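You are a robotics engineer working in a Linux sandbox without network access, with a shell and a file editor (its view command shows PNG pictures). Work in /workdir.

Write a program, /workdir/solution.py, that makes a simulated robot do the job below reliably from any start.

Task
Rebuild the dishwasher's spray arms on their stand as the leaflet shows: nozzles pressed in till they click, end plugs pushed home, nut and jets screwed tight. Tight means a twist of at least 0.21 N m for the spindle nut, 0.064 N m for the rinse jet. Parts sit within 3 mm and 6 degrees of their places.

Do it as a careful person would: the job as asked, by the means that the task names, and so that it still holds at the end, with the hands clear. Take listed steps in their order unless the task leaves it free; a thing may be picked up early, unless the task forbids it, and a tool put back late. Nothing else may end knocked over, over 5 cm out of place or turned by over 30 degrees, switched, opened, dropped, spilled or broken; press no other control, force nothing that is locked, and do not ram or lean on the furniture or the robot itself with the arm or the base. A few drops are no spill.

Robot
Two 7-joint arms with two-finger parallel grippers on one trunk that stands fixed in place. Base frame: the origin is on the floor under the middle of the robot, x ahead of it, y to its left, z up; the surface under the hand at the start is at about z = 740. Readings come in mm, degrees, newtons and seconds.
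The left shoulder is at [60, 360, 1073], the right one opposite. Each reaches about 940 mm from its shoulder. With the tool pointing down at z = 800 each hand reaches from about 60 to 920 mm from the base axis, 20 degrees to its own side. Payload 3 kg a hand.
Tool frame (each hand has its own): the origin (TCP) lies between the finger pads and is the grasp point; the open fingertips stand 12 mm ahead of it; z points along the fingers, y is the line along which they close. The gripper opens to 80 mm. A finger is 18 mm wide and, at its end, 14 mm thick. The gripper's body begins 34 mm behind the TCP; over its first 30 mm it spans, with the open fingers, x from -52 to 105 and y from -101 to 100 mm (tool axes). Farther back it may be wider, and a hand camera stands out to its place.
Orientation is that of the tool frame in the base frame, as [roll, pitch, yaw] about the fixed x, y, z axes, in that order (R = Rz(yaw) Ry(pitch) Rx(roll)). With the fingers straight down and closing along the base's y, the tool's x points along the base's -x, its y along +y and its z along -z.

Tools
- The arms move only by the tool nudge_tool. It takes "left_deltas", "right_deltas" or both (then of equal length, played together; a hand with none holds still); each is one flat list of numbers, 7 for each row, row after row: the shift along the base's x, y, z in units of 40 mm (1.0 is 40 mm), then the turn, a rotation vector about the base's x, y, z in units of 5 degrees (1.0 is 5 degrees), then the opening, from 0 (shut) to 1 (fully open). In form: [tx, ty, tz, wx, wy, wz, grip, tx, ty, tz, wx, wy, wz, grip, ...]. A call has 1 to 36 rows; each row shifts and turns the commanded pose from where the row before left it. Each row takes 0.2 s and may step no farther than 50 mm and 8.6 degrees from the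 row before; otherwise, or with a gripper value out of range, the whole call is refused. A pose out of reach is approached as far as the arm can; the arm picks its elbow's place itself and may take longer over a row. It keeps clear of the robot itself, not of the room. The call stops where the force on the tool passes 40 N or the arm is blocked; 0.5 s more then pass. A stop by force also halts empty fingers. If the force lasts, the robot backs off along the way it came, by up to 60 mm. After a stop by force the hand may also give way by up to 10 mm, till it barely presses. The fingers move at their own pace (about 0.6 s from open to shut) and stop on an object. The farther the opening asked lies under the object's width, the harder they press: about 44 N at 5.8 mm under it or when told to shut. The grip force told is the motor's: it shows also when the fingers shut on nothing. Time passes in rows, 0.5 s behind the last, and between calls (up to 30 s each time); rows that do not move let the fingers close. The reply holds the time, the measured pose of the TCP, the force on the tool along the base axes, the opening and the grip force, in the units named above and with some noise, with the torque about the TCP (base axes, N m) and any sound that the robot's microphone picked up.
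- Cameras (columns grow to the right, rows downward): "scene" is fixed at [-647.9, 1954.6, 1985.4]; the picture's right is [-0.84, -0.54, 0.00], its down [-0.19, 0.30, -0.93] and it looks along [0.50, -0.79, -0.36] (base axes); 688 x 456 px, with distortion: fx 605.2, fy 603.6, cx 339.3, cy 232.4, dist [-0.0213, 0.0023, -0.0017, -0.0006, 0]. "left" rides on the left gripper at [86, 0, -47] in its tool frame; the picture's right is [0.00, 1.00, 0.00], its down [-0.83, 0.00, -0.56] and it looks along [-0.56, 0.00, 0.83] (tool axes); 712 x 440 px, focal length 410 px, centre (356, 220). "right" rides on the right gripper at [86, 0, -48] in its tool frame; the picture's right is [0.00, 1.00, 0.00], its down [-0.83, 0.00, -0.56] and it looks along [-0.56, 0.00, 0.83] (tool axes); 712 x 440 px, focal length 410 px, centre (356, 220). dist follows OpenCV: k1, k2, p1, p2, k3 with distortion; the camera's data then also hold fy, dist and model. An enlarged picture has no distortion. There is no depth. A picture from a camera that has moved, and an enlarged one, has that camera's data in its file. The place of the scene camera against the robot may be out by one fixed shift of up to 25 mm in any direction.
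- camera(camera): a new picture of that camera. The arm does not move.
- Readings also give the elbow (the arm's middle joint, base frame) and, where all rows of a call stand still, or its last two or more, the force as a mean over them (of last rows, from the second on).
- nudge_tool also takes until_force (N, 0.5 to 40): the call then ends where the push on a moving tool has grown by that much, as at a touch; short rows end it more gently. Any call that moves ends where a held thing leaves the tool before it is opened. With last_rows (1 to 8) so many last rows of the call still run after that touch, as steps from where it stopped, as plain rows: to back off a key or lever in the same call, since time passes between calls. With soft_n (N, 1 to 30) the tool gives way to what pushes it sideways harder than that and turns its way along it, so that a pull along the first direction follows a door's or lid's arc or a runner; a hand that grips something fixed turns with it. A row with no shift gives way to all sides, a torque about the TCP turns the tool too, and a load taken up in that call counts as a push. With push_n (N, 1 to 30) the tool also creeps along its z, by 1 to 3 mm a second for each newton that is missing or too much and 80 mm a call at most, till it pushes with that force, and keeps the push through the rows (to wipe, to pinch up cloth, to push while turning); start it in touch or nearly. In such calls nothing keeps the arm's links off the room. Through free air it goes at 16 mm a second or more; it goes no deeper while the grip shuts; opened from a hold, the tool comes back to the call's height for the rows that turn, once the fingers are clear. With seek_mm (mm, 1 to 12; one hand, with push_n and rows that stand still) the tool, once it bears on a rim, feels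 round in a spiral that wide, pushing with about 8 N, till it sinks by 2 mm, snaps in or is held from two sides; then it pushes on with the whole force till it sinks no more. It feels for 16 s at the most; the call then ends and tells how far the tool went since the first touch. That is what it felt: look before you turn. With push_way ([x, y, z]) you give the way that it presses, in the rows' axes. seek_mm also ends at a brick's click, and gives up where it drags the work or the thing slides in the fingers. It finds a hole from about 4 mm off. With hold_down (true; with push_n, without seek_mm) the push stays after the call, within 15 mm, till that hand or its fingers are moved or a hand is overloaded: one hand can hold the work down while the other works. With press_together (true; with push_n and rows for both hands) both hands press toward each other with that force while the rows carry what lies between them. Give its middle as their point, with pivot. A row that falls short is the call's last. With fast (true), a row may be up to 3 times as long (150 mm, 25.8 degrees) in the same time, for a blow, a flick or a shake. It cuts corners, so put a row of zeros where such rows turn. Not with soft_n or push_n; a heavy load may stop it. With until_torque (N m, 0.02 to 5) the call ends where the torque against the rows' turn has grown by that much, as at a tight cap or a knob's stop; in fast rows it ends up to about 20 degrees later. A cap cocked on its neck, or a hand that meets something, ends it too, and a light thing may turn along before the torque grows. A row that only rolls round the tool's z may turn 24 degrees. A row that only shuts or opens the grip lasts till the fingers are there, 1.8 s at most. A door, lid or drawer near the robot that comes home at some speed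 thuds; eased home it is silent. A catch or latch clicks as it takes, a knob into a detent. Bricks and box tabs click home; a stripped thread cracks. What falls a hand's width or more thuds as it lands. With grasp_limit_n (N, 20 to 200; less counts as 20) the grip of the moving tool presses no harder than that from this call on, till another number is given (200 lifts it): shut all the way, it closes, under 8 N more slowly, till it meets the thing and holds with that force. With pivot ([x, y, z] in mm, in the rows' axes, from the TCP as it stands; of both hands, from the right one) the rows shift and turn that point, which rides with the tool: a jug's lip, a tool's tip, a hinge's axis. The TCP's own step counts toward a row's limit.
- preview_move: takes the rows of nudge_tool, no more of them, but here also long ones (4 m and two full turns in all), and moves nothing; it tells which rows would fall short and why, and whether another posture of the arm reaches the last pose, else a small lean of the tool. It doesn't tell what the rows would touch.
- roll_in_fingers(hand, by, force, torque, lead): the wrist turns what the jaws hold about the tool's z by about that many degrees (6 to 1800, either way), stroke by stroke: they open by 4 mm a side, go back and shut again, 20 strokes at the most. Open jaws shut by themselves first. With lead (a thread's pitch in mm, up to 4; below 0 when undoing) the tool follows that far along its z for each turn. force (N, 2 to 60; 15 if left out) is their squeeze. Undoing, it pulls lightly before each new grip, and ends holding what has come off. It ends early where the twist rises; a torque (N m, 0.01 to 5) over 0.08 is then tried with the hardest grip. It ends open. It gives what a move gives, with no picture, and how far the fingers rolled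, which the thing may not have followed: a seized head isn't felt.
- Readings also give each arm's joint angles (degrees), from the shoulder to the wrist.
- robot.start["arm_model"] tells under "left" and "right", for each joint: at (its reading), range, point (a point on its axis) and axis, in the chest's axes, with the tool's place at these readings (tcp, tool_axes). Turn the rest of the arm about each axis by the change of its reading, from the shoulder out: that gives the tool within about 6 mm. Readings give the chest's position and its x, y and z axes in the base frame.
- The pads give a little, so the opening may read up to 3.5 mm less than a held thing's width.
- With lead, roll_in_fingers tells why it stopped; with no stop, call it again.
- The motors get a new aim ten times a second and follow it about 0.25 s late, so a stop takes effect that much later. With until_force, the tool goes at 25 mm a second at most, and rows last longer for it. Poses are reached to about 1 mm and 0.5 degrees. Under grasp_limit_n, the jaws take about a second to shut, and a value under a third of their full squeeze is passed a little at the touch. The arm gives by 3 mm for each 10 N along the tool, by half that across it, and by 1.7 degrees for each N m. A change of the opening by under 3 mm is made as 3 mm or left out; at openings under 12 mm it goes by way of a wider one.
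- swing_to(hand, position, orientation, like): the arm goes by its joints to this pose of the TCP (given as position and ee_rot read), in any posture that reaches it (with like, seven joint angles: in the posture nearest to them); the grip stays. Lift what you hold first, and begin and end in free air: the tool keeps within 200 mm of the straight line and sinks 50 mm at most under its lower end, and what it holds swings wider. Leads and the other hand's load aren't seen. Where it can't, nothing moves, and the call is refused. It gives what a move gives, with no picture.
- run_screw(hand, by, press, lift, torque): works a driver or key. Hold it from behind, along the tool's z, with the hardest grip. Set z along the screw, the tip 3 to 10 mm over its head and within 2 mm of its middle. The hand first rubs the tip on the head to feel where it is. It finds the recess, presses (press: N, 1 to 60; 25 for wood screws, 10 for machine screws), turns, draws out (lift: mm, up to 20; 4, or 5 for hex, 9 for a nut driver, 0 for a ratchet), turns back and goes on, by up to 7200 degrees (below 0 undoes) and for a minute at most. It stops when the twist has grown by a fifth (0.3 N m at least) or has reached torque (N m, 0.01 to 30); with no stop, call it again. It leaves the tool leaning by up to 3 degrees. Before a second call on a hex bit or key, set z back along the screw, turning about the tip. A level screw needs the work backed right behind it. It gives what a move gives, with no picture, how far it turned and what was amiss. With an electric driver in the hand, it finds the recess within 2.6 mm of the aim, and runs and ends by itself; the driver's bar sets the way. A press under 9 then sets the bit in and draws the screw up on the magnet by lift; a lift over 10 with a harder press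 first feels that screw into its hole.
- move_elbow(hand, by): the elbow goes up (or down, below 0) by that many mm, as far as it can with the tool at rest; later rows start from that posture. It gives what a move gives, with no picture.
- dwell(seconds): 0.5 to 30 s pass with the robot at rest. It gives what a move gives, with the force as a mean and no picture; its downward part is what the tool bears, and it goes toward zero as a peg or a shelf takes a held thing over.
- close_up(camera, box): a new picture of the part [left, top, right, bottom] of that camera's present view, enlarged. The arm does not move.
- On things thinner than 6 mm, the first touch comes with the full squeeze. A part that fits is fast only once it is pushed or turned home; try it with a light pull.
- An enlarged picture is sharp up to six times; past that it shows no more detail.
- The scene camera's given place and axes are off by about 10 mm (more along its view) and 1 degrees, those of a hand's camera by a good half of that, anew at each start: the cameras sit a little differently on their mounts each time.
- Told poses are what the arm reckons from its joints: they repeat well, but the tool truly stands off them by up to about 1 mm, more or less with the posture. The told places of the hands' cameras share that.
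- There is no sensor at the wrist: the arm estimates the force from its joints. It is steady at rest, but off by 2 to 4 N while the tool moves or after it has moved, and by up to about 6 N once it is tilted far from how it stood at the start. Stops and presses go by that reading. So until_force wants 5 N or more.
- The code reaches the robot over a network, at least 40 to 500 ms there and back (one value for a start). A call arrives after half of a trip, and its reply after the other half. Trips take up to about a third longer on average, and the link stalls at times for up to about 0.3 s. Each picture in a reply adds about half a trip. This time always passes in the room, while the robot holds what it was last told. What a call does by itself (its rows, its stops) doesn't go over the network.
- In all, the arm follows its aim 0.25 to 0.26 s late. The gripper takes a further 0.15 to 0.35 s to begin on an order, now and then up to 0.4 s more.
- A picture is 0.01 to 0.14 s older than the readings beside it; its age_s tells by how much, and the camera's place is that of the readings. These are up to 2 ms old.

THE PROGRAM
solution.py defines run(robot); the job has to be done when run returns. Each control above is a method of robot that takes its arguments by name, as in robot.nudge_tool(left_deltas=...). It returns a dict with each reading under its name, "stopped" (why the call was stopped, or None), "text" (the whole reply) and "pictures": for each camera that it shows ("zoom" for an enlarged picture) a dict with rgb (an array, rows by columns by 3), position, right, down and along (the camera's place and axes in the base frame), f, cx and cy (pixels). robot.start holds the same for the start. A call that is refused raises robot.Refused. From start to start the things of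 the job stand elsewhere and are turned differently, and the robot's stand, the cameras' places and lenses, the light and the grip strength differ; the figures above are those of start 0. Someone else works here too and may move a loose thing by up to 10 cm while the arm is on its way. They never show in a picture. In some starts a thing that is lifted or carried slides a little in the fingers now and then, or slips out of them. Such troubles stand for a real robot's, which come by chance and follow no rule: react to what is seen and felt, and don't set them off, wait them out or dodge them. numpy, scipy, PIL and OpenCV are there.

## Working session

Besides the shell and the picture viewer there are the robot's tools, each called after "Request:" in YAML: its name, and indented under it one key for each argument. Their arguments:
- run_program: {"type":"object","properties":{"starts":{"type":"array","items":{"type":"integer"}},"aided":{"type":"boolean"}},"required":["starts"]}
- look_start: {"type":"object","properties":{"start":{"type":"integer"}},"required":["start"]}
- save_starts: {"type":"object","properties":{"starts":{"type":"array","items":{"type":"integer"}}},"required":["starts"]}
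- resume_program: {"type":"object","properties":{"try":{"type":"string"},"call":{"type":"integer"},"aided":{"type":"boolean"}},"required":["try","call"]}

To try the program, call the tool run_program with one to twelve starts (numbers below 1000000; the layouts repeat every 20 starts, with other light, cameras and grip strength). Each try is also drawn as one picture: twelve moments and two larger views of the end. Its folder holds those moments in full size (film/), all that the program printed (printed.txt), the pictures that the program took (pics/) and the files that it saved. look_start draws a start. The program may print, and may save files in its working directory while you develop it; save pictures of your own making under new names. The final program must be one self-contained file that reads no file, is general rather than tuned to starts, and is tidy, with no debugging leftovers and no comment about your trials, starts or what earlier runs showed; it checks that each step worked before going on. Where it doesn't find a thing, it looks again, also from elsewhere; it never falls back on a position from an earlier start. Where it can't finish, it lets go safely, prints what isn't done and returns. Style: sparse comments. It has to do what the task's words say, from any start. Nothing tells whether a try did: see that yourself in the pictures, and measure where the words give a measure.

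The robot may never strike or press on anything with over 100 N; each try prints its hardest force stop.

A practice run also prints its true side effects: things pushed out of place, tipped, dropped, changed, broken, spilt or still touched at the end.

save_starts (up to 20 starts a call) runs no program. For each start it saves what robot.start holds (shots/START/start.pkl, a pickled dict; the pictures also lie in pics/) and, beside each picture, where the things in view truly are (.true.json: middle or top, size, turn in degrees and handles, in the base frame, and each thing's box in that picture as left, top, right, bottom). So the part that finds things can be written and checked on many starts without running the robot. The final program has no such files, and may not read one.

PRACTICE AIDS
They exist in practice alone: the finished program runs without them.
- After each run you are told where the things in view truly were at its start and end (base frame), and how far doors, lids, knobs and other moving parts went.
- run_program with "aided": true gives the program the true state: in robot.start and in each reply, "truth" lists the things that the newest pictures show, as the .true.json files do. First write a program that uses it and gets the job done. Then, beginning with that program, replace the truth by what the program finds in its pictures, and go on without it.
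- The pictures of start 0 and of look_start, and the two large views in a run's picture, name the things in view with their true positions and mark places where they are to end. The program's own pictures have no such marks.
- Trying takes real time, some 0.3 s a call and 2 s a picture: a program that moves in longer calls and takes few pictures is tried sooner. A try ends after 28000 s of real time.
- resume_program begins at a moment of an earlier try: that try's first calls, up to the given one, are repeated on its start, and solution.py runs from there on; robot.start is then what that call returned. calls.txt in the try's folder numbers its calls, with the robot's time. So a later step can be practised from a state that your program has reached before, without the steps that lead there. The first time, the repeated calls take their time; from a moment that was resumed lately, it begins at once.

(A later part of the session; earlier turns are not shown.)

```bash
cd /workdir; cat src/e_site.py src/f_plan.py
```

```text
# ---------------------------------------------------------------- what stands where

BENCH = (vec(180, -760), vec(1140, 760))
FLOORS = (TABLE + BOARD_TOP, TABLE, TABLE + PLATE_TOP)
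STOCK = dict(stand=1, leaflet=1, board=2, blue=4, red=2, plug=2, ring=1, jet=2, wash=1, rinse=1, coupling=1, bush=1, nut=1)


class Thing:
    """One thing on the bench. Once it is fitted, its pose is kept relative to its host."""

    def __init__(self, kind):
        self.kind, self.shape, self.name = kind, kind.shape, kind.name
        self.host = self.local = None
        self.lost, self.held = True, False

    @property
    def pose(self):
        return self.host.pose @ self.local if self.host else self.local

    @property
    def middle(self):
        return self.pose(self.shape.middle)

    @property
    def present(self):
        return not (self.lost or self.held) and (not self.host or self.host.present)

    def place(self, pose):
        self.local, self.lost = self.host.pose.inv() @ pose if self.host else pose, False

    def attach(self, host):
        pose, self.host = self.pose, host
        self.place(pose)

    def lose(self):
        self.attach(None)
        self.lost, self.held = True, False

    def rides_on(self, other):
        return self.host is not None and (self.host is other or self.host.rides_on(other))


class Terrain:
    """A height map in millimetre cells. What clears it can also be lowered and lifted straight."""

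    def __init__(self, bodies):
        self.size = (BENCH[1] - BENCH[0]).astype(int)
        self.maps = {0: np.full(self.size, TABLE, np.float32)}
        for shape, pose in bodies:
            cloud = pose(shape.cloud)
            (i0, j0), (i1, j1) = self.cells(cloud.min(0) - 2), self.cells(cloud.max(0) + 2)
            xy = np.mgrid[i0:i1 + 1, j0:j1 + 1].reshape(2, -1).T + BENCH[0]
            patch = self.maps[0][i0:i1 + 1, j0:j1 + 1]
            patch[:] = np.maximum(patch, shape.heights(pose, xy).reshape(patch.shape))

    def cells(self, points):
        return np.clip((points[..., :2] - BENCH[0] + 0.5).astype(int), 0, self.size - 1)

    def height(self, points, margin=0):
        if margin not in self.maps:
            disc = cv2.getStructuringElement(cv2.MORPH_ELLIPSE if margin < 12 else cv2.MORPH_RECT, (2 * margin + 1,) * 2)
            self.maps[margin] = cv2.dilate(self.maps[0], disc)
        cells = self.cells(points)
        return self.maps[margin][cells[..., 0], cells[..., 1]]

    def headroom(self, points, margin):
        """For each set of points, the least height over whatever stands within the margin."""
        return (points[..., 2] - self.height(points, margin)).min(-1)

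    def level_with(self, points, floor):
        return np.abs(self.height(points, 2) - floor) < 1.5


class Site:
    def __init__(self):
        self.things = [Thing(KINDS[name]) for name, count in STOCK.items() for _ in range(count)]

    def all(self, kind):
        return [t for t in self.things if t.kind is kind]

    def bodies(self, but=None):
        return [(t.shape, t.pose) for t in self.things if t is not but and t.present]

    def terrain(self, but=None):
        return Terrain(self.bodies(but))

    def settle(self, views, thing, pose, spread=4.0):
        """Sharpens a guess of a resting thing. Gives its pose and how well the pictures bear it out."""
        kind, shape, level = thing.kind, thing.shape, abs(pose.R[2, 2]) > 0.99
        blockers = [(t.shape, pose @ thing.pose.inv() @ t.pose if t.rides_on(thing) else t.pose)
                    for t in self.things if t is not thing and (t.present or t.rides_on(thing))]
        views = [v for v in views if v.shows(pose(shape.cloud[::5]), blockers).mean() > (0.02 if thing.host else 0.15)]
        if not views:
            return pose, None
        spun = not level or kind.order < 24
        grain = float(np.clip(spread / 3, 1.0, shape.radius / 8))
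        spin = 180 if spread > shape.radius / 2 and not level else np.degrees(spread / shape.radius) + 4 * (shape is RINSE_ARM)
        pose = home_in(views, shape, pose, (spread, spread, 0), grain, spun * spin, blockers)
        pose, merit = fit(views, shape, pose, (2, 2, 0.2, 0, 0, spun * (2 if thing.host else 5)), 1.5, blockers)
        return pose, merit * min(1.0, tint(views, kind, pose, blockers) / 0.5)

    def find(self, views, kind, usual=True, region=BENCH):
        """Looks for the lost things of a kind: where they are kept, or in any way that they can lie."""
        lost = [t for t in self.all(kind) if t.lost and not t.held]
        if not lost:
            return
        terrain, found = self.terrain(), []
        tall = [(shape, pose) for shape, pose in self.bodies() if shape is not BOARD]
        ways = list(itertools.product(kind.rests, FLOORS))
        if not kind.grips:
            ways = [(kind.rests[0], TABLE)]
        elif usual:
            ways = [(kind.rests[0], FLOORS[0])] + [(kind.rests[1], TABLE)] * (kind.shape is NOZZLE)
        for rest, floor in ways:
            if kind.stem and rest is kind.rests[0] and floor != FLOORS[0]:
                continue
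            for guess in guesses(views, kind, rest, floor, region, len(lost) + 3, tall, terrain.level_with):
                pose, merit = self.settle(views, lost[0], guess, 4 if kind.grips else 12)
                if merit and merit > 0.42:
                    found.append((merit, pose))
        for merit, pose in sorted(found, key=lambda f: -f[0]):
            middle = pose(kind.shape.middle)
            if lost and all(norm((t.middle - middle)[:2]) > kind.shape.radius for t in self.all(kind) if t.present):
                log('found', kind.name, ps(pose), round(merit, 2))
                thing = min(lost, key=lambda t: norm(t.middle - middle) if t.pose else np.inf)
                lost.remove(thing)
                if kind.shape is STAND and thing.pose and pose.R[:, 0] @ thing.pose.R[:, 0] < 0:
                    pose = pose @ Pose(R=rz(180))
                thing.place(pose)
# ---------------------------------------------------------------- choosing grasps

PAD = 3.25
PITCH_STEP, YAW_STEP, STEEPEST = 7.5, 15, 52.5


def on_axis(p, R):
    """Whether a grasp lets the wrist turn the part about its own axis."""
    return (np.abs(p[..., :2]).max(-1) < 0.5) & (R[..., 2, 2] < -0.999)


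class Grasps:
    """Tool poses in a part's frame, with their widths and a cost for how poorly they hold."""

    def __init__(self, kind):
        p, R, width, cost = [], [], [], []
        for grip in kind.grips:
            u, v = (a.ravel() for a in np.meshgrid(*[np.linspace(-h, h, 13 if h else 1) for h in grip.half]))
            for tilt, flip in itertools.product(np.arange(0, 360, PITCH_STEP), (0, 180)):
                axes = ry(tilt) @ rz(flip)
                for side, back in itertools.product((0, -2.5, 2.5, -5, 5), np.arange(0, 10.6, 1.3)):
                    patch = (np.c_[u, 0 * u, v] @ axes)[:, ::2] + (side, back)
                    patch = patch[(np.abs(patch).max(1) < 8.2) & (np.abs(patch).sum(1) < 14)]
                    extent = norm(np.ptp(patch, axis=0)) if len(patch) else 0
                    if extent >= min(5.0, 1.6 * max(grip.half)):
                        tool = grip.frame @ Pose(axes @ vec(-side, 0, -back - PAD), axes)
                        p.append(tool.p), R.append(tool.R), width.append(grip.width)
                        cost.append(0.2 * max(0, 13 - extent) + 0.05 * norm(patch.mean(0)) + 0.03 * abs(side)
                                    + 0.02 * norm(grip.frame.p - kind.shape.middle) + grip.cost)
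        self.p, self.R, self.width, self.cost = map(np.array, (p, R, width, cost))
        if kind.shape in THREADS:
            self.cost += 5 * ~on_axis(self.p, self.R)


class Plan:
    """Which arm takes a thing how, and where the thing goes with that grasp."""

    def __init__(self, cost, arm, grasp, width, start, gap, goal):
        self.cost, self.arm, self.grasp, self.width = cost, arm, grasp, width
        self.start, self.gap, self.goal = start, gap, goal
        self.seat = self.lands = None


def yaw_and_pitch(R):
    yaw = np.arctan2(-R[..., 0, 1], R[..., 1, 1])
    return np.degrees(yaw), np.degrees(np.arctan2(-R[..., 0, 2] * np.cos(yaw) - R[..., 1, 2] * np.sin(yaw), -R[..., 2, 2]))


def placed(points, p, R):
    return np.einsum('nij,kj->nki', R.astype(np.float32), points.astype(np.float32), optimize=True) + p[:, None].astype(np.float32)


class Planner:
    def __init__(self, arms, site):
        self.arms, self.site, self.tables, self.sets = arms, site, {}, {}

    def grasps(self, kind):
        if kind not in self.sets:
            self.sets[kind] = Grasps(kind)
        return self.sets[kind]

    def reach(self, arm, point, R):
        """The cost table for the arm's stances at a point, and where the tool axes R fall in it."""
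        key = arm.side, *np.round(point / 12)
        pitches = np.arange(-STEEPEST, STEEPEST + 1, PITCH_STEP)
        if key not in self.tables:
            stances = [stance(y, p) for y in range(0, 360, YAW_STEP) for p in pitches]
            room = arm.solve([Pose(point - 8 * S[:, 2] + 6 * EZ, S) for S in stances])[1].reshape(-1, len(pitches))
            self.tables[key] = np.where(room < 4, np.inf, 0.08 * np.maximum(0, 22 - room) + 0.002 * np.maximum(0, 60 - room))
        yaw, pitch = yaw_and_pitch(R)
        return self.tables[key], (np.round(yaw / YAW_STEP).astype(int) % (360 // YAW_STEP),
                                  np.clip(np.round((pitch + STEEPEST) / PITCH_STEP).astype(int), 0, len(pitches) - 1))

    def shun(self, arm, point, R, cost):
        """Notes a stance that didn't work, so that another is tried next."""
        table, (i, j) = self.reach(arm, point, R)
        table[i, j] += cost
        table[np.arange(i - 1, i + 2) % len(table), max(0, j - 1):j + 2] += 1.5

    @staticmethod
    def crowding(terrain, p, R, width, gaps):
        """A cost for how near the hand comes to things, infinite where it would touch."""
        cost = np.zeros(len(p))
        tests = [(None, gap, 1, 1.0, np.inf) for gap in gaps] + [(HAND[::9], 0, 3, 2.0, np.inf), (HAND, 0, 3, 2.0, np.inf)]
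        tests += [(None, gaps[-1], 2, 2.0, 0.5), (HAND, 0, 6, 5.0, 1.0), (HAND[::2], 0, 11, 9.0, 0.5)]
        for points, gap, margin, above, penalty in tests:
            for w in np.unique(width):
                cloud, todo = finger_points(w + 2 * gap) if points is None else points, (width == w) & (cost < np.inf)
                for k in np.array_split(np.flatnonzero(todo), 1 + todo.sum() * len(cloud) // 1000000):
                    cost[k[terrain.headroom(placed(cloud, p[k], R[k]), margin) < above]] += penalty
        return cost

    def options(self, kind, poses, terrain, gaps, allowed=True, staying=False):
        """For each arm and grasp, the least cost of holding a thing in all the poses, and in which of its turns."""
        g = self.grasps(kind)
        turns = np.array(kind.turns)
        up = poses[0].R[2] @ turns
        upright = (np.abs(up @ g.R[:, :, 1].T) < 0.125) & (up @ g.R[:, :, 2].T < -np.cos(np.radians(STEEPEST + 1)))
        s, k = np.nonzero(upright & allowed)
        R, point = poses[0].R @ turns[s] @ g.R[k], poses[0](kind.shape.middle)
        reach = {}
        for arm in self.arms:
            strain = np.max([table[at] for table, at in (self.reach(arm, pose(kind.shape.middle), R) for pose in poses)], 0)
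            away = np.abs(wrap(yaw_and_pitch(R)[0] - yaw_and_pitch(arm.pose.R)[0]))
            reach[arm] = strain + (0.004 if staying else 0.001) * away + 0.001 * max(0, -arm.sign * point[1])
        cost = np.where(np.min(list(reach.values()), 0) < np.inf, (yaw_and_pitch(R)[1] / 35) ** 2, np.inf)
        for pose in poses:
            ok = cost < np.inf
            p = pose(np.einsum('nij,nj->ni', turns[s[ok]], g.p[k[ok]]))
            cost[ok] += self.crowding(terrain, p, R[ok], g.width[k[ok]], gaps)
        best = {}
        for arm in self.arms:
            table = np.full(upright.shape, np.inf)
            table[s, k] = cost + reach[arm]
            best[arm] = table.min(0), table.argmin(0)
        return best

    def pair(self, thing, picks, places, goal):
        g, plans = self.grasps(thing.kind), []
        for arm in self.arms:
            cost = g.cost + picks[arm][0] + places[arm][0]
            k = cost.argmin()
            start, end = (Pose(R=thing.kind.turns[o[arm][1][k]]) for o in (picks, places))
            plans.append(Plan(cost[k], arm, Pose(g.p[k], g.R[k]), g.width[k], thing.pose @ start, 3.0, goal @ end))
        return min(plans, key=lambda plan: plan.cost)

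    def poke(self, arm, point):
        """The best upright pose with the shut fingertips just over a point."""
        R = np.array([stance(yaw) for yaw in range(0, 360, YAW_STEP)])
        table, at = self.reach(arm, point, R)
        p = np.tile(point + 14.5 * EZ, (len(R), 1))
        away = np.abs(wrap(yaw_and_pitch(R)[0] - yaw_and_pitch(arm.pose.R)[0]))
        k = np.argmin(table[at] + 0.004 * away + np.minimum(self.crowding(self.site.terrain(), p, R, np.zeros(len(R)), [0]), 20))
        return Pose(p[k], R[k])

    def spots(self, terrain, thing, count):
        """Free level places within reach, the roomiest first."""
        xy = np.moveaxis(np.mgrid[330:780:5, -520:520:5], 0, -1)
        things = np.array([t.middle[:2] for t in self.site.things if t.present and t.shape in (BOARD, STAND)])
        apart = np.linalg.norm(xy[:, :, None] - things, axis=-1).min(-1)
        height, score = terrain.height(xy, 3), np.zeros(xy.shape[:2])
        for floor in FLOORS[:2]:
            level = cv2.distanceTransform(terrain.level_with(xy, floor).astype(np.uint8), cv2.DIST_L2, 3) * 5
            free = cv2.distanceTransform((height < floor + 1.5).astype(np.uint8), cv2.DIST_L2, 3) * 5
            score += (level > thing.shape.radius + 12) * (200 + np.minimum(free, 110) + np.minimum(level, 45))
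        score -= 0.1 * np.linalg.norm(xy - thing.middle[:2], axis=-1) + 0.1 * np.abs(xy[..., 1]) + 999 * (apart > 210)
        found = []
        while len(found) < count and score.max() > 0:
            i, j = np.unravel_index(score.argmax(), score.shape)
            found.append(vec(*xy[i, j], height[i, j]))
            cv2.circle(score, (int(j), int(i)), 22, 0, -1)
        return found

    def plan(self, thing, seats):
        """The best way to bring a thing to one of the seats, or else to lay it down so that there is one."""
        kind, full, clear = thing.kind, self.site.terrain(), self.site.terrain(but=thing)
        picks = self.options(kind, [thing.pose], full, [3], staying=True)
        takes = np.min([cost for cost, _ in picks.values()], 0) < np.inf
        plans = []
        for seat in seats:
            plans.append(self.pair(thing, picks, self.options(kind, seat.stations(), clear, [0, 3], takes), seat.pose))
            plans[-1].seat = seat
        best = min(plans, key=lambda plan: plan.cost)
        if best.cost > 12 and not thing.host:
            best = min(best, self.relay(thing, seats, picks, takes, clear), key=lambda plan: plan.cost)
        if best.cost == np.inf:
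            raise Trouble(f'found no way to take the {thing.name}')
        tool = best.start @ best.grasp
        if full.headroom(tool(finger_points(best.width + 14)), 2) > 1:
            best.gap = 7.0
        return best

    def relay(self, thing, seats, picks, takes, clear):
        kind, plans = thing.kind, []
        ends = [self.options(kind, seat.stations(), clear, [0, 3]) for seat in seats[:2]]
        ends = {arm: (np.min([e[arm][0] for e in ends], 0), ends[0][arm][1]) for arm in self.arms}
        fits = np.min([cost for cost, _ in ends.values()], 0) < np.inf
        costs = self.grasps(kind).cost + np.min([cost for cost, _ in picks.values()], 0)
        takes = takes & (costs <= np.sort(costs)[120])
        for spot, (laid, rest) in itertools.product(self.spots(clear, thing, 4), kind.lays):
            period = 360 / kind.order if abs(rest.R[2, 2]) > 0.99 else 360
            for yaw in np.arange(0, period, 30):
                there = Pose(spot, rz(yaw))
                first = self.pair(thing, picks, self.options(kind, [there @ laid], clear, [3], takes), there @ laid)
                if first.cost < np.inf:
                    then = self.pair(thing, self.options(kind, [there @ rest], clear, [3], fits), ends, Pose())
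                    first.cost += 2 + min(then.cost, 30)
                    first.lands = there @ rest
                    plans.append(first)
        return min(plans, key=lambda plan: plan.cost, default=Plan(np.inf, *[None] * 6))


class Seat:
    """Where a part belongs on its host, and how far before that it meets its hole or shaft."""

    def __init__(self, kind, host, at, lead, R=None):
        self.kind, self.host, self.at, self.lead = KINDS[kind], host, Pose(at, R), lead
        self.on_spindle = norm(self.at.p[:2]) < 1
        self.part, self.done = None, False

    @property
    def pose(self):
        pose = self.host.pose @ self.at
        if self.on_spindle:
            pose.p[:2] = (self.host.host or self.host).pose.p[:2]
        return pose

    @property
    def way(self):
        return self.pose.R[:, 2] if self.kind.shape is PLUG else -EZ

    @property
    def mouth(self):
        """The hole, or the spindle's top."""
        if self.on_spindle:
            return self.pose.p + self.lead * EZ
        return self.pose.p + self.way * 14 * (self.kind.shape is PLUG)

    def short(self, pose):
        """How far a part in that pose still has to go."""
        return float((self.pose.p - pose.p) @ self.way)

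    def stations(self):
        """The poses in which the hand has to have room. A nozzle can be let go short of its seat, and pressed after."""
        befores = {PLUG: (0, self.lead + 6), NOZZLE: (3,)}.get(self.kind.shape, (0,))
        return [self.pose.shifted(-self.way * before) for before in befores]
```

```bash
cd /workdir; cat src/g_crew.py; sed -n 1,200p src/h_job.py
```

```text
# ---------------------------------------------------------------- moving about and looking

SURVEY = ((510, 380, 31), (660, 350, 18), (620, 100, 8), (510, 110, 29))
FRINGES = ((400, 130, 40), (400, 420, 40), (560, 560, 30), (720, 480, 0), (720, 200, -10))
SURE = 0.42


def around(point, size):
    return point + grid((size,) * 3, size)


def aloft(tool, points):
    """The tool pose, raised till its points would clear the stand wherever that has been moved to."""
    return tool.shifted(EZ * max(0, TABLE + SPINDLE_TOP + 15 - tool(points)[:, 2].min()))


class Crew:
    """The two arms and what they know of the bench."""

    def __init__(self, robot):
        self.robot, self.site = robot, Site()
        self.arms = [Arm(robot, 'right'), Arm(robot, 'left')]
        self.planner = Planner(self.arms, self.site)
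        self.stand = self.site.things[0]

    def route(self, arm, start, goal, load=None, margin=15):
        """Up, across and down, clear of everything known."""
        terrain, points = self.site.terrain(but=load and load[0]), arm.outline(load)
        way = [start] + arm.glide(start, goal)
        top = float(max(p.p[2] + margin - terrain.headroom(p(points), margin) for p in way))
        if norm((goal.p - start.p)[:2]) > 150:
            top = max(top, *(aloft(p, points).p[2] for p in way if p.p[2] < 1000), 0)
        over, above = (Pose((*p.p[:2], max(top, p.p[2])), p.R) for p in (start, goal))
        up, down = straight(start, over, 35) + [over], [above] + straight(above, goal, 30)
        return (up if top > start.p[2] else []) + arm.glide(over, above) + (down if top > goal.p[2] else [])

    def park(self, arm):
        goal = Pose((400, arm.sign * 480, 1050), stance(0))
        if norm(arm.pose.p - goal.p) > 10:
            arm.fly(self.route(arm, arm.aim, Pose((*arm.aim.p[:2], max(arm.aim.p[2], 940)), arm.aim.R)), settle=0)
            arm.fly(self.route(arm, arm.aim, goal), settle=0)

    def travel(self, arm, goal, margin=15):
        self.park(self.arms[arm is self.arms[0]])
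        arm.fly(self.route(arm, arm.aim, goal, arm.load, margin))

    def nearest_arm(self, point):
        return min(self.arms, key=lambda arm: norm(arm.pivots[0] - point) + 0.2 * norm(arm.pose.p - point))

    def gaze(self, arm, point, yaw, pitch, distance):
        """Takes a picture with the point in its middle, from the nearest stance that the arm can take."""
        changes = sorted(itertools.product(range(-120, 121, 30), range(0, -61, -10)), key=lambda c: abs(c[0]) / 10 - c[1])
        stances = [stance(arm.bearing(point) + yaw + more_yaw, pitch + more_pitch) for more_yaw, more_pitch in changes]
        poses = [Pose(point - R @ (MOUNT.p + distance * MOUNT.R[:, 2]), R) for R in stances]
        terrain = self.site.terrain()
        for pose, room in zip(poses, arm.solve(poses)[1]):
            if room > 8 and terrain.headroom(pose(arm.outline()), 15) > 12:
                self.travel(arm, pose)
                return arm.look()
        raise Trouble('found no place to look from')

    def scan(self, arm, places=SURVEY):
        views = []
        arm.opening = 80.0
        for x, y, pitch in places:
            self.travel(arm, Pose((x, arm.sign * y, 1060), stance(0, pitch)))
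            views.append(arm.look())
        if arm.cast is None:
            arm.cast = np.median([v.cast for v in views], 0)
        for view in views:
            view.cast = arm.cast
        return views

    def spot_stand(self, view):
        """The stand's pose as a camera sees it whose mount isn't known yet."""
        for guess in [self.stand.pose] * bool(self.stand.pose) + [None]:
            guess = guess or (guesses([view], self.stand.kind, Pose(), TABLE, BENCH, 1) or [Pose()])[0]
            pose = home_in([view], STAND, guess, (24, 24, 24), 4, 3)
            pose, merit = fit([view], STAND, pose, (3, 3, 3, 1, 1, 1), 1.5)
            if merit > 0.5:
                return pose

    def calibrate(self, arm, views):
        best = np.inf
        for _ in range(4):
            seen = next(filter(None, map(self.spot_stand, views[::-1])), None)
            if not seen:
                views = self.scan(arm)
                continue
            self.stand.place(Pose((*seen.p[:2], TABLE), rz(seen.yaw)))
            middle, views, poses = seen.p * (1, 1, 0) + EZ * (TABLE + 25), [], []
            for yaw, pitch, distance in ((0, -15, 270), (-65, 0, 250), (65, 0, 250), (0, 15, 290)):
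                views.append(self.gaze(arm, middle, yaw, pitch, distance))
                poses.append(self.spot_stand(views[-1]))
            if all(poses):
                mount, pose, scatter = find_mount(views, poses)
                log('mount', arm.side, MOUNT.gap(mount), ps(pose), scatter)
                if scatter < best:
                    best, arm.mount = scatter, mount
                    self.stand.place(pose)
                if scatter < 1.25:
                    break
        if best > 2:
            raise Trouble('could not see the stand well enough to trust the cameras')

    def survey(self):
        views = []
        for arm in self.arms:
            arm.move(Pose((*arm.aim.p[:2], 1060), arm.aim.R))
        for arm in self.arms:
            own = self.scan(arm)
            self.calibrate(arm, own)
            for view in own:
                view.camera = view.tool @ arm.mount
            views += own
        self.park(self.arms[1])
        self.refresh(views)

    def sight(self, thing, views, spread=4.0):
        """Checks a resting thing against pictures and notes its pose. Gives whether it is there (None: not in view)."""
        pose, merit = max((self.site.settle(views, thing, guess, spread) for guess in thing.kind.rockings(thing.pose)),
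                          key=lambda found: found[1] or 0)
        log('sight', views[0].n, thing.name, thing.pose.gap(pose), merit and round(merit, 2))
        DRAW.append((views[0].n, thing.name, pose.p, pose.R))
        if merit is None:
            return None
        if merit > SURE:
            thing.place(pose)
        return bool(merit > SURE)

    def sight_near(self, view, point, but=None):
        for thing in self.site.things:
            if thing.present and thing is not but and not thing.host:
                if np.linalg.norm(thing.pose(thing.shape.cloud) - point, axis=1).min() < 70:
                    self.sight(thing, [view])

    def refresh(self, views, region=BENCH, usual=True):
        """Brings what is known in line with new pictures."""
        for thing in self.site.things:
            if thing.present and not thing.host and thing.shape is not LEAFLET:
                core = thing.pose(thing.kind.core)
                plain = [v for v in views if v.shows(core, self.site.bodies(but=thing)).mean() > 0.6]
                thing.lost = bool(plain) and not self.sight(thing, plain)
        for name in STOCK:
            self.site.find(views, KINDS[name], usual, region)

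    def search(self, thing, views=()):
        """Looks for a lost thing: round its last place from several sides, then all over the bench."""
        views = list(views)
        if thing.pose:
            last, reach = thing.middle, 130 + thing.shape.radius
            last[2] = min(last[2], FLOORS[0])
            region = np.maximum(last[:2] - reach, BENCH[0]), np.minimum(last[:2] + reach, BENCH[1])
            arm = next((arm for arm in self.arms if arm.load), None) or self.nearest_arm(last)
            arm.opening = 0.0 if arm.load else 80.0
            for yaw in (0, 60, -60):
                views.append(self.gaze(arm, last, yaw, 15, 350))
                self.refresh(views, region, usual=False)
                if not thing.lost:
                    return
        for places in (SURVEY, FRINGES) * (not any(arm.load for arm in self.arms)):
            self.refresh([view for arm in self.arms for view in self.scan(arm, places)], usual=False)
            if not thing.lost:
                return
        raise Trouble(f'could not find the {thing.name}')
# ---------------------------------------------------------------- taking and laying down

class Handler(Crew):
    def hover(self, tool, height):
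        """A pose over a tool pose from which the camera sees its place well."""
        yaw, pitch = yaw_and_pitch(tool.R)
        camera = tool.R @ MOUNT.p
        height = max(height, 0.55 * norm(camera[:2]) - camera[2])
        return tool.shifted(EZ * height + rz(yaw) @ EX * 30 * max(0, np.sin(np.radians(pitch))))

    def vantage(self, arm, tool, point):
        """A pose over a tool pose from which the camera sees round the point, past the load."""
        start, terrain = self.hover(tool, 22), self.site.terrain()
        shifts = grid((120, 120, 20), 20, rz(yaw_and_pitch(tool.R)[0])) + 20 * EZ
        inward = unit(arm.pivots[0] - tool.p)
        poses = [start.shifted(s) for s in sorted(shifts, key=lambda s: norm(s) - 0.2 * s @ inward)]
        for pose, room in zip(poses, arm.solve(poses)[1]):
            if room > 4 and terrain.headroom(pose(arm.outline()), 15) > 10 and arm.would_see(pose, around(point, 10)):
                return pose
        return start.shifted(40 * EZ)

    def feasible(self, plan, thing):
        arm, pick, place = plan.arm, plan.start @ plan.grasp, plan.goal @ plan.grasp
        there = self.route(arm, arm.aim, self.hover(pick, 45)) + [pick]
        on = self.route(arm, pick, self.hover(place, 60), (thing, plan.grasp.inv())) + [place]
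        on += arm.glide(self.hover(place, 60), Pose(place.p + 130 * EZ, stance(yaw_and_pitch(place.R)[0])))
        for path, tool, pose in ((there, pick, plan.start), (there + on, place, plan.goal)):
            step = 1 + len(path) // 30
            if not arm.can([p for k, p in enumerate(path) if k % step == 0 or p in (pick, place)]):
                self.planner.shun(arm, pose(thing.shape.middle), tool.R, np.inf)
                return False
        return True

    def plan(self, thing, seats):
        for _ in range(12):
            plan = self.planner.plan(thing, seats)
            log('plan', thing.name, plan.arm.side, round(plan.cost, 1), 'final' if plan.seat else 'RELAY', thing.pose.p, np.round(yaw_and_pitch((plan.start @ plan.grasp).R)), plan.goal.p, np.round(yaw_and_pitch((plan.goal @ plan.grasp).R)), plan.grasp.p, plan.width, plan.gap)
            self.park(self.arms[plan.arm is self.arms[0]])
            if self.feasible(plan, thing):
                return plan
        raise Trouble(f'the {thing.name} is out of reach')

    def approach(self, thing, seats):
        """Brings a hand over the thing, and looks till the plan suits what is there."""
        plan = self.plan(thing, seats)
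        for _ in range(5):
            arm = plan.arm
            arm.opening = min(plan.width + 30, 80)
            self.travel(arm, self.hover(plan.start @ plan.grasp, 45))
            before, wide = thing.pose, arm.look()
            self.sight_near(wide, thing.middle, but=thing)
            if not self.sight(thing, [wide], 8):
                bearer = self.stand if thing.host else thing
                bearer.lose()
                self.search(bearer, [wide])
                plan = self.plan(thing, seats)
                continue
            if thing.shape.radius < 50:
                self.sight(thing, [arm.look(around(thing.middle, thing.shape.radius))], 2)
            plan.start = thing.pose @ before.inv() @ plan.start
            tool = plan.start @ plan.grasp
            crowding = self.planner.crowding(self.site.terrain(), tool.p[None], tool.R[None], np.array([plan.width]), [plan.gap])
            if angle(before.R[2], thing.pose.R[2]) < 5 and crowding[0] < np.inf:
                return plan
            plan = self.plan(thing, seats)
        raise Trouble(f'found no free grasp on the {thing.name}')

    def grip(self, thing, plan):
        arm, tool = plan.arm, plan.start @ plan.grasp
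        arm.opening = plan.width + 2 * plan.gap
        arm.move(tool.shifted(EZ * 24), within=0.6)
        blocked = arm.press(tool.p - arm.pose.p, 9, 4)
        if not blocked:
            arm.move(tool, within=0.5)
            arm.set_jaws(0)
        log('grip', thing.name, arm.width, plan.width, tool.gap(arm.pose))
        if blocked or not -3.8 - 3 * (not plan.seat) < arm.width - plan.width < 1.4:
            self.planner.shun(arm, plan.start(thing.shape.middle), tool.R, 1.0)
            raise Trouble(f'the fingers did not close on the {thing.name}')
        held, planned = arm.pose.inv() @ plan.start, plan.grasp.inv()
        arm.load, thing.held = (thing, Pose((held.p[0], planned.p[1], held.p[2]), planned.R)), True
        arm.came_from = tool
        self.check_load(arm)

    def check_load(self, arm):
        """Measures where the part sits in the fingers, since it may have slid."""
        thing, held = arm.load
        arm.check_hold()
        view = arm.look(around((arm.pose @ held)(thing.shape.middle), thing.shape.radius + 3))
        view.blockers.pop()
        bodies, tool = self.site.bodies(), view.tool

        def measure(guess, slack, doubt):
            pose, merit = fit([view], thing.shape, guess, slack, 1.5, bodies, tool.R)
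            log('   hyp', held.gap(tool.inv() @ pose), round(merit, 2))
            return merit - doubt, pose

        def slid(tilt):
            guess = tool @ Pose(EZ * PAD, ry(tilt)) @ held.shifted(-EZ * PAD)
            return home_in([view], thing.shape, guess, (9, 0, 9), 1.5, 0, bodies, tool.R)

        # Depth and tilt are hard to see from the hand, so a change in them needs a clearly better match.
        found = [measure(tool @ held, (0.15, 0.4, 0.3, 0, 0, 0), 0), measure(slid(0), (1, 0.5, 1, 0, 0, 0), 0.1)]
        step = 6 if thing.shape.radius < 50 else 2
        for tilt in range(-5 * step, 6 * step, step) if found[0][0] < 0.55 else (0,):
            found.append(measure(slid(tilt), (1.5, 0.5, 1.5, 0.3, 3, 0.3), 0.16))
        merit, seen = max(found, key=lambda f: f[0])
        log('load', view.n, thing.name, held.gap(view.tool.inv() @ seen), round(merit, 2), arm.width)
        DRAW.append((view.n, thing.name, seen.p, seen.R))
        if merit > SURE - 0.1:
            arm.load = thing, tool.inv() @ seen

    def let_go(self, arm, pose):
        thing = arm.load[0]
        arm.set_jaws(arm.width + 7)
        thing.held, arm.load = False, None
        thing.place(pose)
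        arm.back_off(EZ * 25)

    def lay(self, arm, tool, lands):
        self.travel(arm, self.hover(tool, 30))
        arm.move(tool.shifted(EZ * 10))
        arm.press(EZ * -18, 5, 1.2)
        log('laid', tool.gap(arm.pose), arm.force)
        arm.move(arm.pose.shifted(EZ * 0.5))
        self.let_go(arm, lands)

    def empty_hand(self, arm):
        """After trouble: lays a held part back where it came from, and brings the hand up."""
        arm.ease()
        if arm.load and arm.load[0].host:
            self.let_go(arm, arm.pose @ arm.load[1])
        elif arm.load and arm.width > 6:
            thing, held = arm.load
            self.lay(arm, arm.came_from, arm.came_from @ held)
            thing.lose()
        elif arm.load:
            thing, arm.load = arm.load[0], None
            thing.place(arm.pose)
            thing.lose()
        elif arm.opening == 0:
            arm.set_jaws(arm.width + 8)
        if arm.pose.p[2] < 940:
            arm.back_off(EZ * (940 - arm.pose.p[2]))
        arm.unwind()


# ---------------------------------------------------------------- the job

HOME = 2.2


class Job(Handler):
    def __init__(self, robot):
        super().__init__(robot)
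        stand = self.stand
        self.wash, rinse = (next(t for t in self.site.things if t.shape is s) for s in (WASH_ARM, RINSE_ARM))
        wash = self.wash
        self.steps = [[Seat('bush', stand, (0, 0, 30), 77)], [Seat('wash', stand, (0, 0, 34), 73)],
                      *[[Seat(colour, wash, (x, 0, 18), 7) for x in xs] for colour, xs in WASH_HOLES.items()],
                      [Seat('plug', wash, (k * 159, 0, 9), 16, ry(-90 * k)) for k in (-1, 1)],
                      [Seat('coupling', wash, (0, 0, 18), 55)], [Seat('rinse', wash, (0, 0, 38), 35, rz(90))],
                      [Seat('ring', stand, (0, 0, 88), 19)], [Seat('nut', stand, (0, 0, 96), 11)],
                      [Seat('jet', rinse, (x, 0, 12), 6) for x in RINSE_HOLES]]

    def find_stand(self, views=()):
        self.stand.lose()
        self.search(self.stand, views)

    def arrive(self, arm, tool):
        """Comes down to a pose by the stand once that is seen from above. Gives whether it was still there."""
        self.travel(arm, aloft(tool, arm.outline()))
        view = arm.look()
        if self.sight(self.stand, [view], 5) is False:
            self.find_stand([view])
            return False
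        self.travel(arm, tool)
        return True

    def aim_at(self, arm, seat):
        """Measures the seat from where the hand is. Gives whether it is there."""
        wide = arm.look()
        on_stand = self.sight(self.stand, [wide], 5)
        if seat.host is not self.stand:
            on_stand = self.sight(seat.host, [wide], 5) or (seat.on_spindle and on_stand)
        if not on_stand:
            return False
        close, bearer = arm.look(around(seat.mouth, 14)), self.stand if seat.on_spindle else seat.host
        pose, merit = fit([close], bearer.shape, bearer.pose, (1, 1, 0.1, 0, 0, 0), 1.2, self.site.bodies(but=bearer))
        log('mouth', close.n, bearer.name, bearer.pose.gap(pose), round(merit, 2))
        DRAW.append((close.n, bearer.name, pose.p, pose.R))
        if merit > 0.35:
            bearer.place(pose)
        return merit > 0.35

    def drive(self, arm, seat):
        """Moves the held part home from just before its hole or shaft. Gives whether it got there."""
        shape, way = seat.kind.shape, seat.way

        def short():
```

```bash
cd /workdir; sed -n 200,480p src/h_job.py; cat dev/hooks.py dev/m1.py dev/off.py dev/build.sh dev/res.py
```

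```text
        def short():
            return seat.short(arm.pose @ arm.load[1])

        def advance(to, force, step):
            touched = arm.press(way * (short() - to), force, step)
            log('advance', to, force, touched, round(short(), 1), arm.force, arm.clicked)
            arm.check_hold()
            return touched

        # The fingertips may meet the host before the part is home.
        spare = self.site.terrain().headroom(arm.pose.shifted(way * short())(finger_points(arm.width)), 0)
        arm.clicked = False
        for attempt in range(4):
            if shape is NOZZLE:
                advance(1, 8, 1.2)
                advance(*((-9, 24, 1.5) if spare > 0.5 else (-2, 13, 1.2)))
                if arm.clicked or short() < 4.5:
                    return True
            elif shape is PLUG:
                advance(1, 6, 1.2)
                if short() < 5:
                    advance(-8, 11, 1.0)
                if short() < 2.5:
                    return short() > -6
            elif shape in THREADS:
                touched = advance(-3, 6, 1.0)
                if shape is NUT or short() < 4.6:
                    return touched or short() > -1.5
            else:
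                if short() < seat.lead - 5 or not advance(seat.lead - 6, 7, 1.2):
                    if short() < 16 or not advance(14, 7, 3):
                        advance(-5, 7, 1.5)
                if short() < 1.8 - min(spare, 0):
                    return short() > -4
            arm.ease()
            if attempt and shape in (COUPLING, RINSE_ARM) and short() < 12:
                part = arm.pose @ arm.load[1]
                arm.move(Pose(part.p + 2 * EZ, rz(3.0 * attempt * (-1) ** attempt) @ part.R) @ arm.load[1].inv())
            arm.feel(way)
        return False

    def insert(self, thing, plan):
        arm, seat = plan.arm, plan.seat
        turned = seat.pose.inv() @ plan.goal

        def tool(before):
            return (seat.pose @ turned @ arm.load[1].inv()).shifted(-seat.way * before)

        for _ in range(3):
            if not self.arrive(arm, self.vantage(arm, tool(seat.lead + 6), seat.mouth)):
                continue
            self.check_load(arm)
            if not self.aim_at(arm, seat):
                self.find_stand()
                continue
            terrain = self.site.terrain()
            for pose in (tool(seat.short(station)) for station in seat.stations()):
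                room = min(terrain.headroom(pose(finger_points(arm.width)), 0) + 2, terrain.headroom(pose(HAND), 1))
                if room < 0 or arm.solve([pose])[1][0] < 0:
                    raise Trouble(f'the grasp on the {thing.name} leaves no room at its place')
            self.travel(arm, tool(seat.lead + 3).shifted(EZ * 12), margin=4)
            arm.move(tool(seat.lead + 3), step=6, within=0.35)
            log('over', tool(seat.lead + 3).gap(arm.pose), arm.force)
            if self.drive(arm, seat):
                thing.attach(seat.host)
                seat.part = thing
                return self.leave(arm, seat)
            arm.look()
            arm.back_off(-seat.way * (seat.lead + 5 - seat.short(arm.pose @ arm.load[1])))
        raise Trouble(f'the {thing.name} did not go on')

    def leave(self, arm, seat):
        """Lets go of a part in its seat and checks it. A threaded one is screwed tight first if the grasp allows it."""
        thing, held = arm.load
        grasp, fast = held.inv(), arm.clicked or thing.shape not in (NOZZLE, *THREADS)
        if thing.shape in THREADS and norm(grasp.p[:2]) < 2 and grasp.R[2, 2] < -0.995:
            fast = self.screw(arm, seat)
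        else:
            arm.ease()
            self.let_go(arm, arm.pose @ held)
        seat.done = self.confirm(arm, seat) < HOME and fast
        truth(thing.name.split()[-1], 'stand', 'wash arm')

    def screw(self, arm, seat):
        """Gives whether the part got tight at its seat."""
        thing, held = arm.load
        pitch, torque, least = THREADS[thing.shape]
        thing.place(arm.pose @ held)
        thing.held, arm.load = False, None
        short, twist = seat.short(thing.pose), 0.0
        for _ in range(7):
            twist = arm.twist(min(1800, 360 * (max(short, 0) / pitch + 0.8)), torque, pitch)
            before, short = short, self.inspect(arm, seat)
            log('rolled', twist, before, short); truth(thing.name.split()[-1], 'stand', 'rinse arm', 'wash arm')
            if short is None or twist >= least or short > max(HOME, before - 0.7):
                break
            if before < 1 and short < 1:
                torque = least
        if twist and short and short > HOME:
            arm.twist(-400, 2 * torque, -pitch)
            arm.set_jaws(arm.width + 7)
        arm.back_off(EZ * 25)
        return twist >= least

    def inspect(self, arm, seat):
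        """Measures a part at its seat from where the hand is. Gives how far it is short of home, or None if it isn't seen."""
        thing, shape = seat.part, seat.part.shape
        view = arm.look()
        self.sight(seat.host, [view], 2)
        bodies, way = self.site.bodies(but=thing), seat.way
        home = Pose(seat.pose.p, swing(thing.pose.R[:, 2], seat.pose.R[:, 2]) @ thing.pose.R)
        if shape.radius < 50:
            view = arm.look(around(home(shape.middle) - way * seat.short(thing.pose) / 2, shape.radius + 6))
        offsets, yaws = np.outer(np.arange(-1.5, min(seat.lead, 20) + 2, 0.5), -way), range(0, 60, 6) if shape is JET else [0]
        score = slide([view], shape, home, offsets, yaws, 0.8, bodies)
        k, j = np.unravel_index(score.argmax(), score.shape)
        spin = 3 * (thing.kind.order < 24)
        pose, merit = fit([view], shape, Pose(home.p + offsets[j], rz(yaws[k]) @ home.R), (0.6, 0.6, 0.6, 1, 1, spin), 1.5, bodies)
        colour = tint([view], thing.kind, pose, bodies)
        log('inspect', view.n, thing.name, home.gap(pose), round(seat.short(pose), 1), round(merit, 2), round(colour, 2))
        DRAW.append((view.n, thing.name, pose.p, pose.R))
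        if merit * min(1.0, colour / 0.3) < SURE:
            return None
        short = seat.short(pose)
        thing.place(Pose(home.p - way * max(short, 0) * (short > 1), rz(home.gap(pose)[5]) @ home.R))
        return short

    def confirm(self, arm, seat):
        """Like inspect, but from more sides if need be. A part that isn't there is given up as lost."""
        for yaw in (0, 70, -70, None):
            short = self.inspect(arm, seat)
            if short is not None:
                return short
            if yaw is not None:
                self.look_at(arm, seat, yaw)
        thing, seat.part, seat.done = seat.part, None, False
        thing.lose()
        raise Trouble(f'the {thing.name} is not in its place')

    def look_at(self, arm, seat, yaw=0):
        arm.opening = 80.0
        view = self.gaze(arm, seat.pose.p, yaw, 10, 200)
        if not self.sight(self.stand, [view], 5):
            self.find_stand([view])
            self.gaze(arm, seat.pose.p, yaw, 10, 200)

    def poke(self, seat):
        """Presses a half-way nozzle home with the shut fingertips."""
        arm = self.nearest_arm(seat.pose.p)
        arm.opening, arm.clicked = 30.0, False
        if not self.arrive(arm, self.hover(self.planner.poke(arm, seat.pose.p + 21 * EZ), 40)):
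            return
        self.confirm(arm, seat)
        tool = self.planner.poke(arm, seat.pose.p + 21 * EZ)
        arm.opening = 0.0
        self.travel(arm, tool.shifted(EZ * 15))
        arm.move(tool, within=0.7)
        firm = False
        for force in (22, 31):
            if not arm.clicked:
                firm = arm.press(EZ * -22, force, 1.5)
                log('poke', arm.pose.p - seat.pose.p, arm.force, arm.clicked)
        arm.back_off(EZ * 30)
        arm.set_jaws(40)
        short = self.confirm(arm, seat)
        seat.done = short < HOME and (arm.clicked or firm and short < 0.7)
        if not seat.done:
            raise Trouble(f'the {seat.part.name} did not click')

    def regrip(self, seat):
        """Takes hold of a part that is in its seat but not yet home, and brings it there."""
        plan = self.approach(seat.part, [seat])
        self.grip(seat.part, plan)
        if not self.drive(plan.arm, seat):
            raise Trouble(f'the {seat.part.name} did not go home')
        self.leave(plan.arm, seat)

    def centre_wash_arm(self):
        """The wash arm has play on its bush, and the coupling needs its socket right round the spindle."""
        wash, seat = self.wash, self.steps[1][0]
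        for _ in range(4):
            arm = self.nearest_arm(wash.middle)
            arm.opening = 80.0
            view = self.gaze(arm, seat.mouth, 0, 30, 160)
            if not (self.sight(self.stand, [view], 5) and self.sight(wash, [view], 5)):
                self.find_stand([view])
                continue
            close = arm.look(around(seat.mouth - 25 * EZ, 20))
            for thing in (self.stand, wash):
                pose, merit = fit([close], thing.shape, thing.pose, (1, 1, 0, 0, 0, 0), 1.2, self.site.bodies(but=thing))
                DRAW.append((close.n, thing.name, pose.p, pose.R))
                thing.place(pose)
            shift, spin = (seat.pose.p - wash.pose.p) * (1, 1, 0), wrap(seat.pose.yaw - wash.pose.yaw, 180)
            log('centre', shift, spin); truth('stand', 'wash arm')
            if norm(shift) < 0.8:
                return
            plan = self.approach(wash, [seat])
            arm, goal = plan.arm, Pose(wash.pose.p + shift, rz(spin) @ wash.pose.R) @ wash.pose.inv()
            self.grip(wash, plan)
            arm.move(goal @ plan.start @ plan.grasp, step=1, within=0.3)
            self.let_go(arm, goal @ wash.pose)

    def fit_one(self, seats):
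        loose = [t for t in self.site.all(seats[0].kind) if not t.host]
        thing = max(loose, key=lambda t: -2 if t.lost else -round(abs(t.pose.R[2, 2])))
        if thing.lost:
            self.search(thing)
        if thing.shape is COUPLING:
            self.centre_wash_arm()
        plan = self.approach(thing, seats)
        self.grip(thing, plan)
        plan.arm.fly(straight(plan.arm.aim, plan.arm.aim.shifted(EZ * 12), 4), settle=0)
        if plan.seat:
            self.insert(thing, plan)
        else:
            self.lay(plan.arm, plan.goal @ plan.arm.load[1].inv(), plan.lands)

    def do_step(self, seats):
        troubles = 0
        for _ in range(10 * len(seats)):
            begun = [seat for seat in seats if seat.part and not seat.done]
            try:
                if begun:
                    (self.poke if begun[0].kind.shape is NOZZLE else self.regrip)(begun[0])
                elif all(seat.done for seat in seats):
                    return
                else:
                    self.fit_one([seat for seat in seats if not seat.part])
                dump(self, 'step')
            except (Trouble, self.robot.Refused) as trouble:
                log('TROUBLE', trouble)
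                troubles += 1
                for arm in self.arms:
                    self.empty_hand(arm)
                if troubles > 3 + len(seats):
                    raise
        raise Trouble(f'could not fit the {seats[0].kind.name}')

    def check_plugs(self):
        """The plugs are a sliding fit, and the later work may have shaken them out a little."""
        seats = next(seats for seats in self.steps if seats[0].kind.shape is PLUG)
        for seat in seats:
            arm = self.nearest_arm(seat.pose.p)
            self.look_at(arm, seat, wrap(heading(seat.way) + 90 - arm.bearing(seat.pose.p), 180))
            try:
                seat.done = self.confirm(arm, seat) < HOME
            except Trouble:
                seat.done = False
        self.do_step(seats)

    def work(self):
        self.survey()
        for seats in self.steps:
            self.do_step(seats)
        self.check_plugs()

    def withdraw(self):
        for arm in self.arms:
            try:
                if arm.load or arm.opening == 0:
                    self.empty_hand(arm)
                self.park(arm)
            except (Trouble, self.robot.Refused) as trouble:
                print(f'The {arm.side} hand could not be cleared: {trouble}')


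def run(robot):
    job = Job(robot)
    try:
        job.work()
    except (Trouble, robot.Refused) as trouble:
        print(f'Stopped: {trouble}.')
    finally:
        job.withdraw()
    undone = [seat.kind.name for seats in job.steps for seat in seats if not seat.done]
    print('Not done: ' + ', '.join(undone) if undone else 'The spray arms are rebuilt.')
# ---- dev hooks
import pickle, time, os, traceback
np.set_printoptions(suppress=True, linewidth=220, precision=2)
LOG = open('log.txt', 'w') if not os.environ.get('OFFLINE') else None
STATE = dict(n=0, t=0, views=0, truth=None)
def log(*a):
    print(f"[{STATE['n']} {STATE['t']:.0f}s]", *a, file=LOG, flush=True)
def ps(P):
    return f"{np.round(P.p,1)} z{np.round(P.R[:,2],3)} yaw {P.yaw:.1f}"
class Spy:
    def __init__(s, r): s.r = r; s.start = r.start; s.Refused = r.Refused
    def __getattr__(s, name):
        def call(**k):
            STATE['n'] += 1
            r = getattr(s.r, name)(**k)
            STATE['t'] = r.get('time', STATE['t']); STATE['truth'] = r.get('truth', STATE['truth'])
            if name not in ('camera', 'close_up'):
                hs = [h for h in ('left', 'right') if h + '_deltas' in k or k.get('hand') == h]
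                extra = [l for l in r['text'].split('\n') if not l.startswith(('left_', 'right_', 'chest', 'time', 'left joints', 'right joints'))]
                log('  .', name, {a: (len(b) // 7 if a.endswith('deltas') else b) for a, b in k.items()},
                    *[f"{r[h+'_position']} {r[h+'_ee_rot']} F{r[h+'_wrist_force']} T{r[h+'_wrist_torque']} w{r[h+'_width']} g{r[h+'_grasp_force']} q{[round(x) for x in r[h+'_joint angles']]}" for h in hs if h + '_position' in r], *extra)
            return r
        return call
_look = Arm.look
def look(self, points=None):
    v = _look(self, points)
    v.n = STATE['n']; v.side = self.side; v.width = self.width
    if LOG: pickle.dump(dict(side=self.side, jpg=cv2.imencode('.jpg', v.rgb, [cv2.IMWRITE_JPEG_QUALITY, 97])[1], f=v.f, cx=v.centre[0] + .5, cy=v.centre[1] + .5, tool=(v.tool.p, v.tool.R), mount=(self.mount.p, self.mount.R), width=self.width, truth=STATE['truth']), open(f'v{v.n:04d}.pkl', 'wb'))
    return v
Arm.look = look
DRAW = []
def dump(job, name):
    ix = {id(t): k for k, t in enumerate(job.site.things)}
    P = lambda p: p and (p.p, p.R)
    pickle.dump(dict(n=STATE['n'], start={k: v for k, v in job.robot.start.items() if k not in ('pictures', 'truth')}, things=[(t.name, P(t.local), ix.get(id(t.host)), t.lost) for t in job.site.things],
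                     seats=[[(ix.get(id(s.part)), s.done) for s in g] for g in job.steps], arms=[(P(a.mount), a.cast, P(a.aim), a.opening) for a in job.arms]), open(f's{STATE["n"]:04d}_{name}.pkl', 'wb'))
    pickle.dump(DRAW, open('draw.pkl', 'wb'))
def restore(job, d):
    for t, (_, p, h, lost) in zip(job.site.things, d['things']): t.host, t.local, t.lost = None if h is None else job.site.things[h], p and Pose(*p), lost
    STATE['n'] = d['n']
    for k, g in enumerate(job.steps):
        for j, s in enumerate(g):
            if 'seats' in d: p, s.done = d['seats'][k][j]; s.part = None if p is None else job.site.things[p]
            elif s.host.pose:
                s.part = next((t for t in job.site.all(s.kind) if t.host and norm(t.pose.p - s.pose.p) < 5), None); s.done = bool(s.part)
    for a, (m, c, aim, o) in zip(job.arms, d['arms']): a.mount, a.cast, a.aim, a.opening = Pose(*m), c, Pose(*aim), o
def truth(*names):
    log('TRUTH', [(t['name'], t['centre'], t['yaw'], t['tilt']) for t in STATE['truth'] or [] if any(n in t['name'] for n in names)])
RESUME = None
def begin(robot):
    spy = Spy(robot)
    if RESUME: spy.start = RESUME['start']
    job = Job(spy)
    if RESUME:
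        restore(job, RESUME)
        for a in job.arms: a.note(robot.start)
    return job
def run(robot):
    job = begin(robot)
    try:
        if not RESUME: job.survey(); dump(job, 'survey')
        for seats in job.steps: job.do_step(seats)
        job.check_plugs()
    except Exception:
        log(traceback.format_exc())
    dump(job, 'end')
    job.withdraw()
    log('UNDONE', [seat.kind.name for seats in job.steps for seat in seats if not seat.done])
os_=__import__('os'); os_.environ['OFFLINE']='1'
exec(open('/workdir/dev/lib.py').read()); exec(open('/workdir/dev/hooks.py').read())
class Fake:
    Refused=ValueError
    def __init__(s,st): s.start=pickle.load(open(f'/workdir/shots/{st%20}/start.pkl','rb'))
def getjob(run,n=None):
    fs=sorted(glob.glob(f'/workdir/runs/{run}/s0*.pkl')+glob.glob(f'/workdir/runs/{run}/s1*.pkl'))
    f=[f for f in fs if n is None or int(os.path.basename(f)[1:5])<=n][-1]
    job=Job(Fake(int(run.split('start')[1].split('_')[0]))); restore(job,pickle.load(open(f,'rb')))
    for a in job.arms: a.pose=a.aim
    return job
def open_seats(job,key):
    return [s for g in job.steps for s in g if s.kind is KINDS[key] and not s.part]
#!/bin/bash
# build.sh main.py : src + hooks + main
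cd /workdir; (for f in src/*.py; do cat $f; echo; echo; done; cat dev/hooks.py; cat $1) > solution.py; python3 -m py_compile solution.py
import sys,glob,pickle,base64,os,subprocess
run,n,main=sys.argv[1],int(sys.argv[2]),sys.argv[3]
d=pickle.load(open(sorted(glob.glob(f'/workdir/runs/{run}/s{n:04d}_*.pkl'))[0],'rb'))
if 'start' not in d:
    st=pickle.load(open(f"/workdir/shots/{int(run.split('start')[1].split('_')[0])}/start.pkl",'rb')); d['start']={k:v for k,v in st.items() if k not in('pictures','truth')}
subprocess.run(['/workdir/dev/build.sh',main])
open('/workdir/solution.py','a').write(f"import base64\nRESUME = pickle.loads(base64.b64decode({base64.b64encode(pickle.dumps(d))!r}))\n")
```

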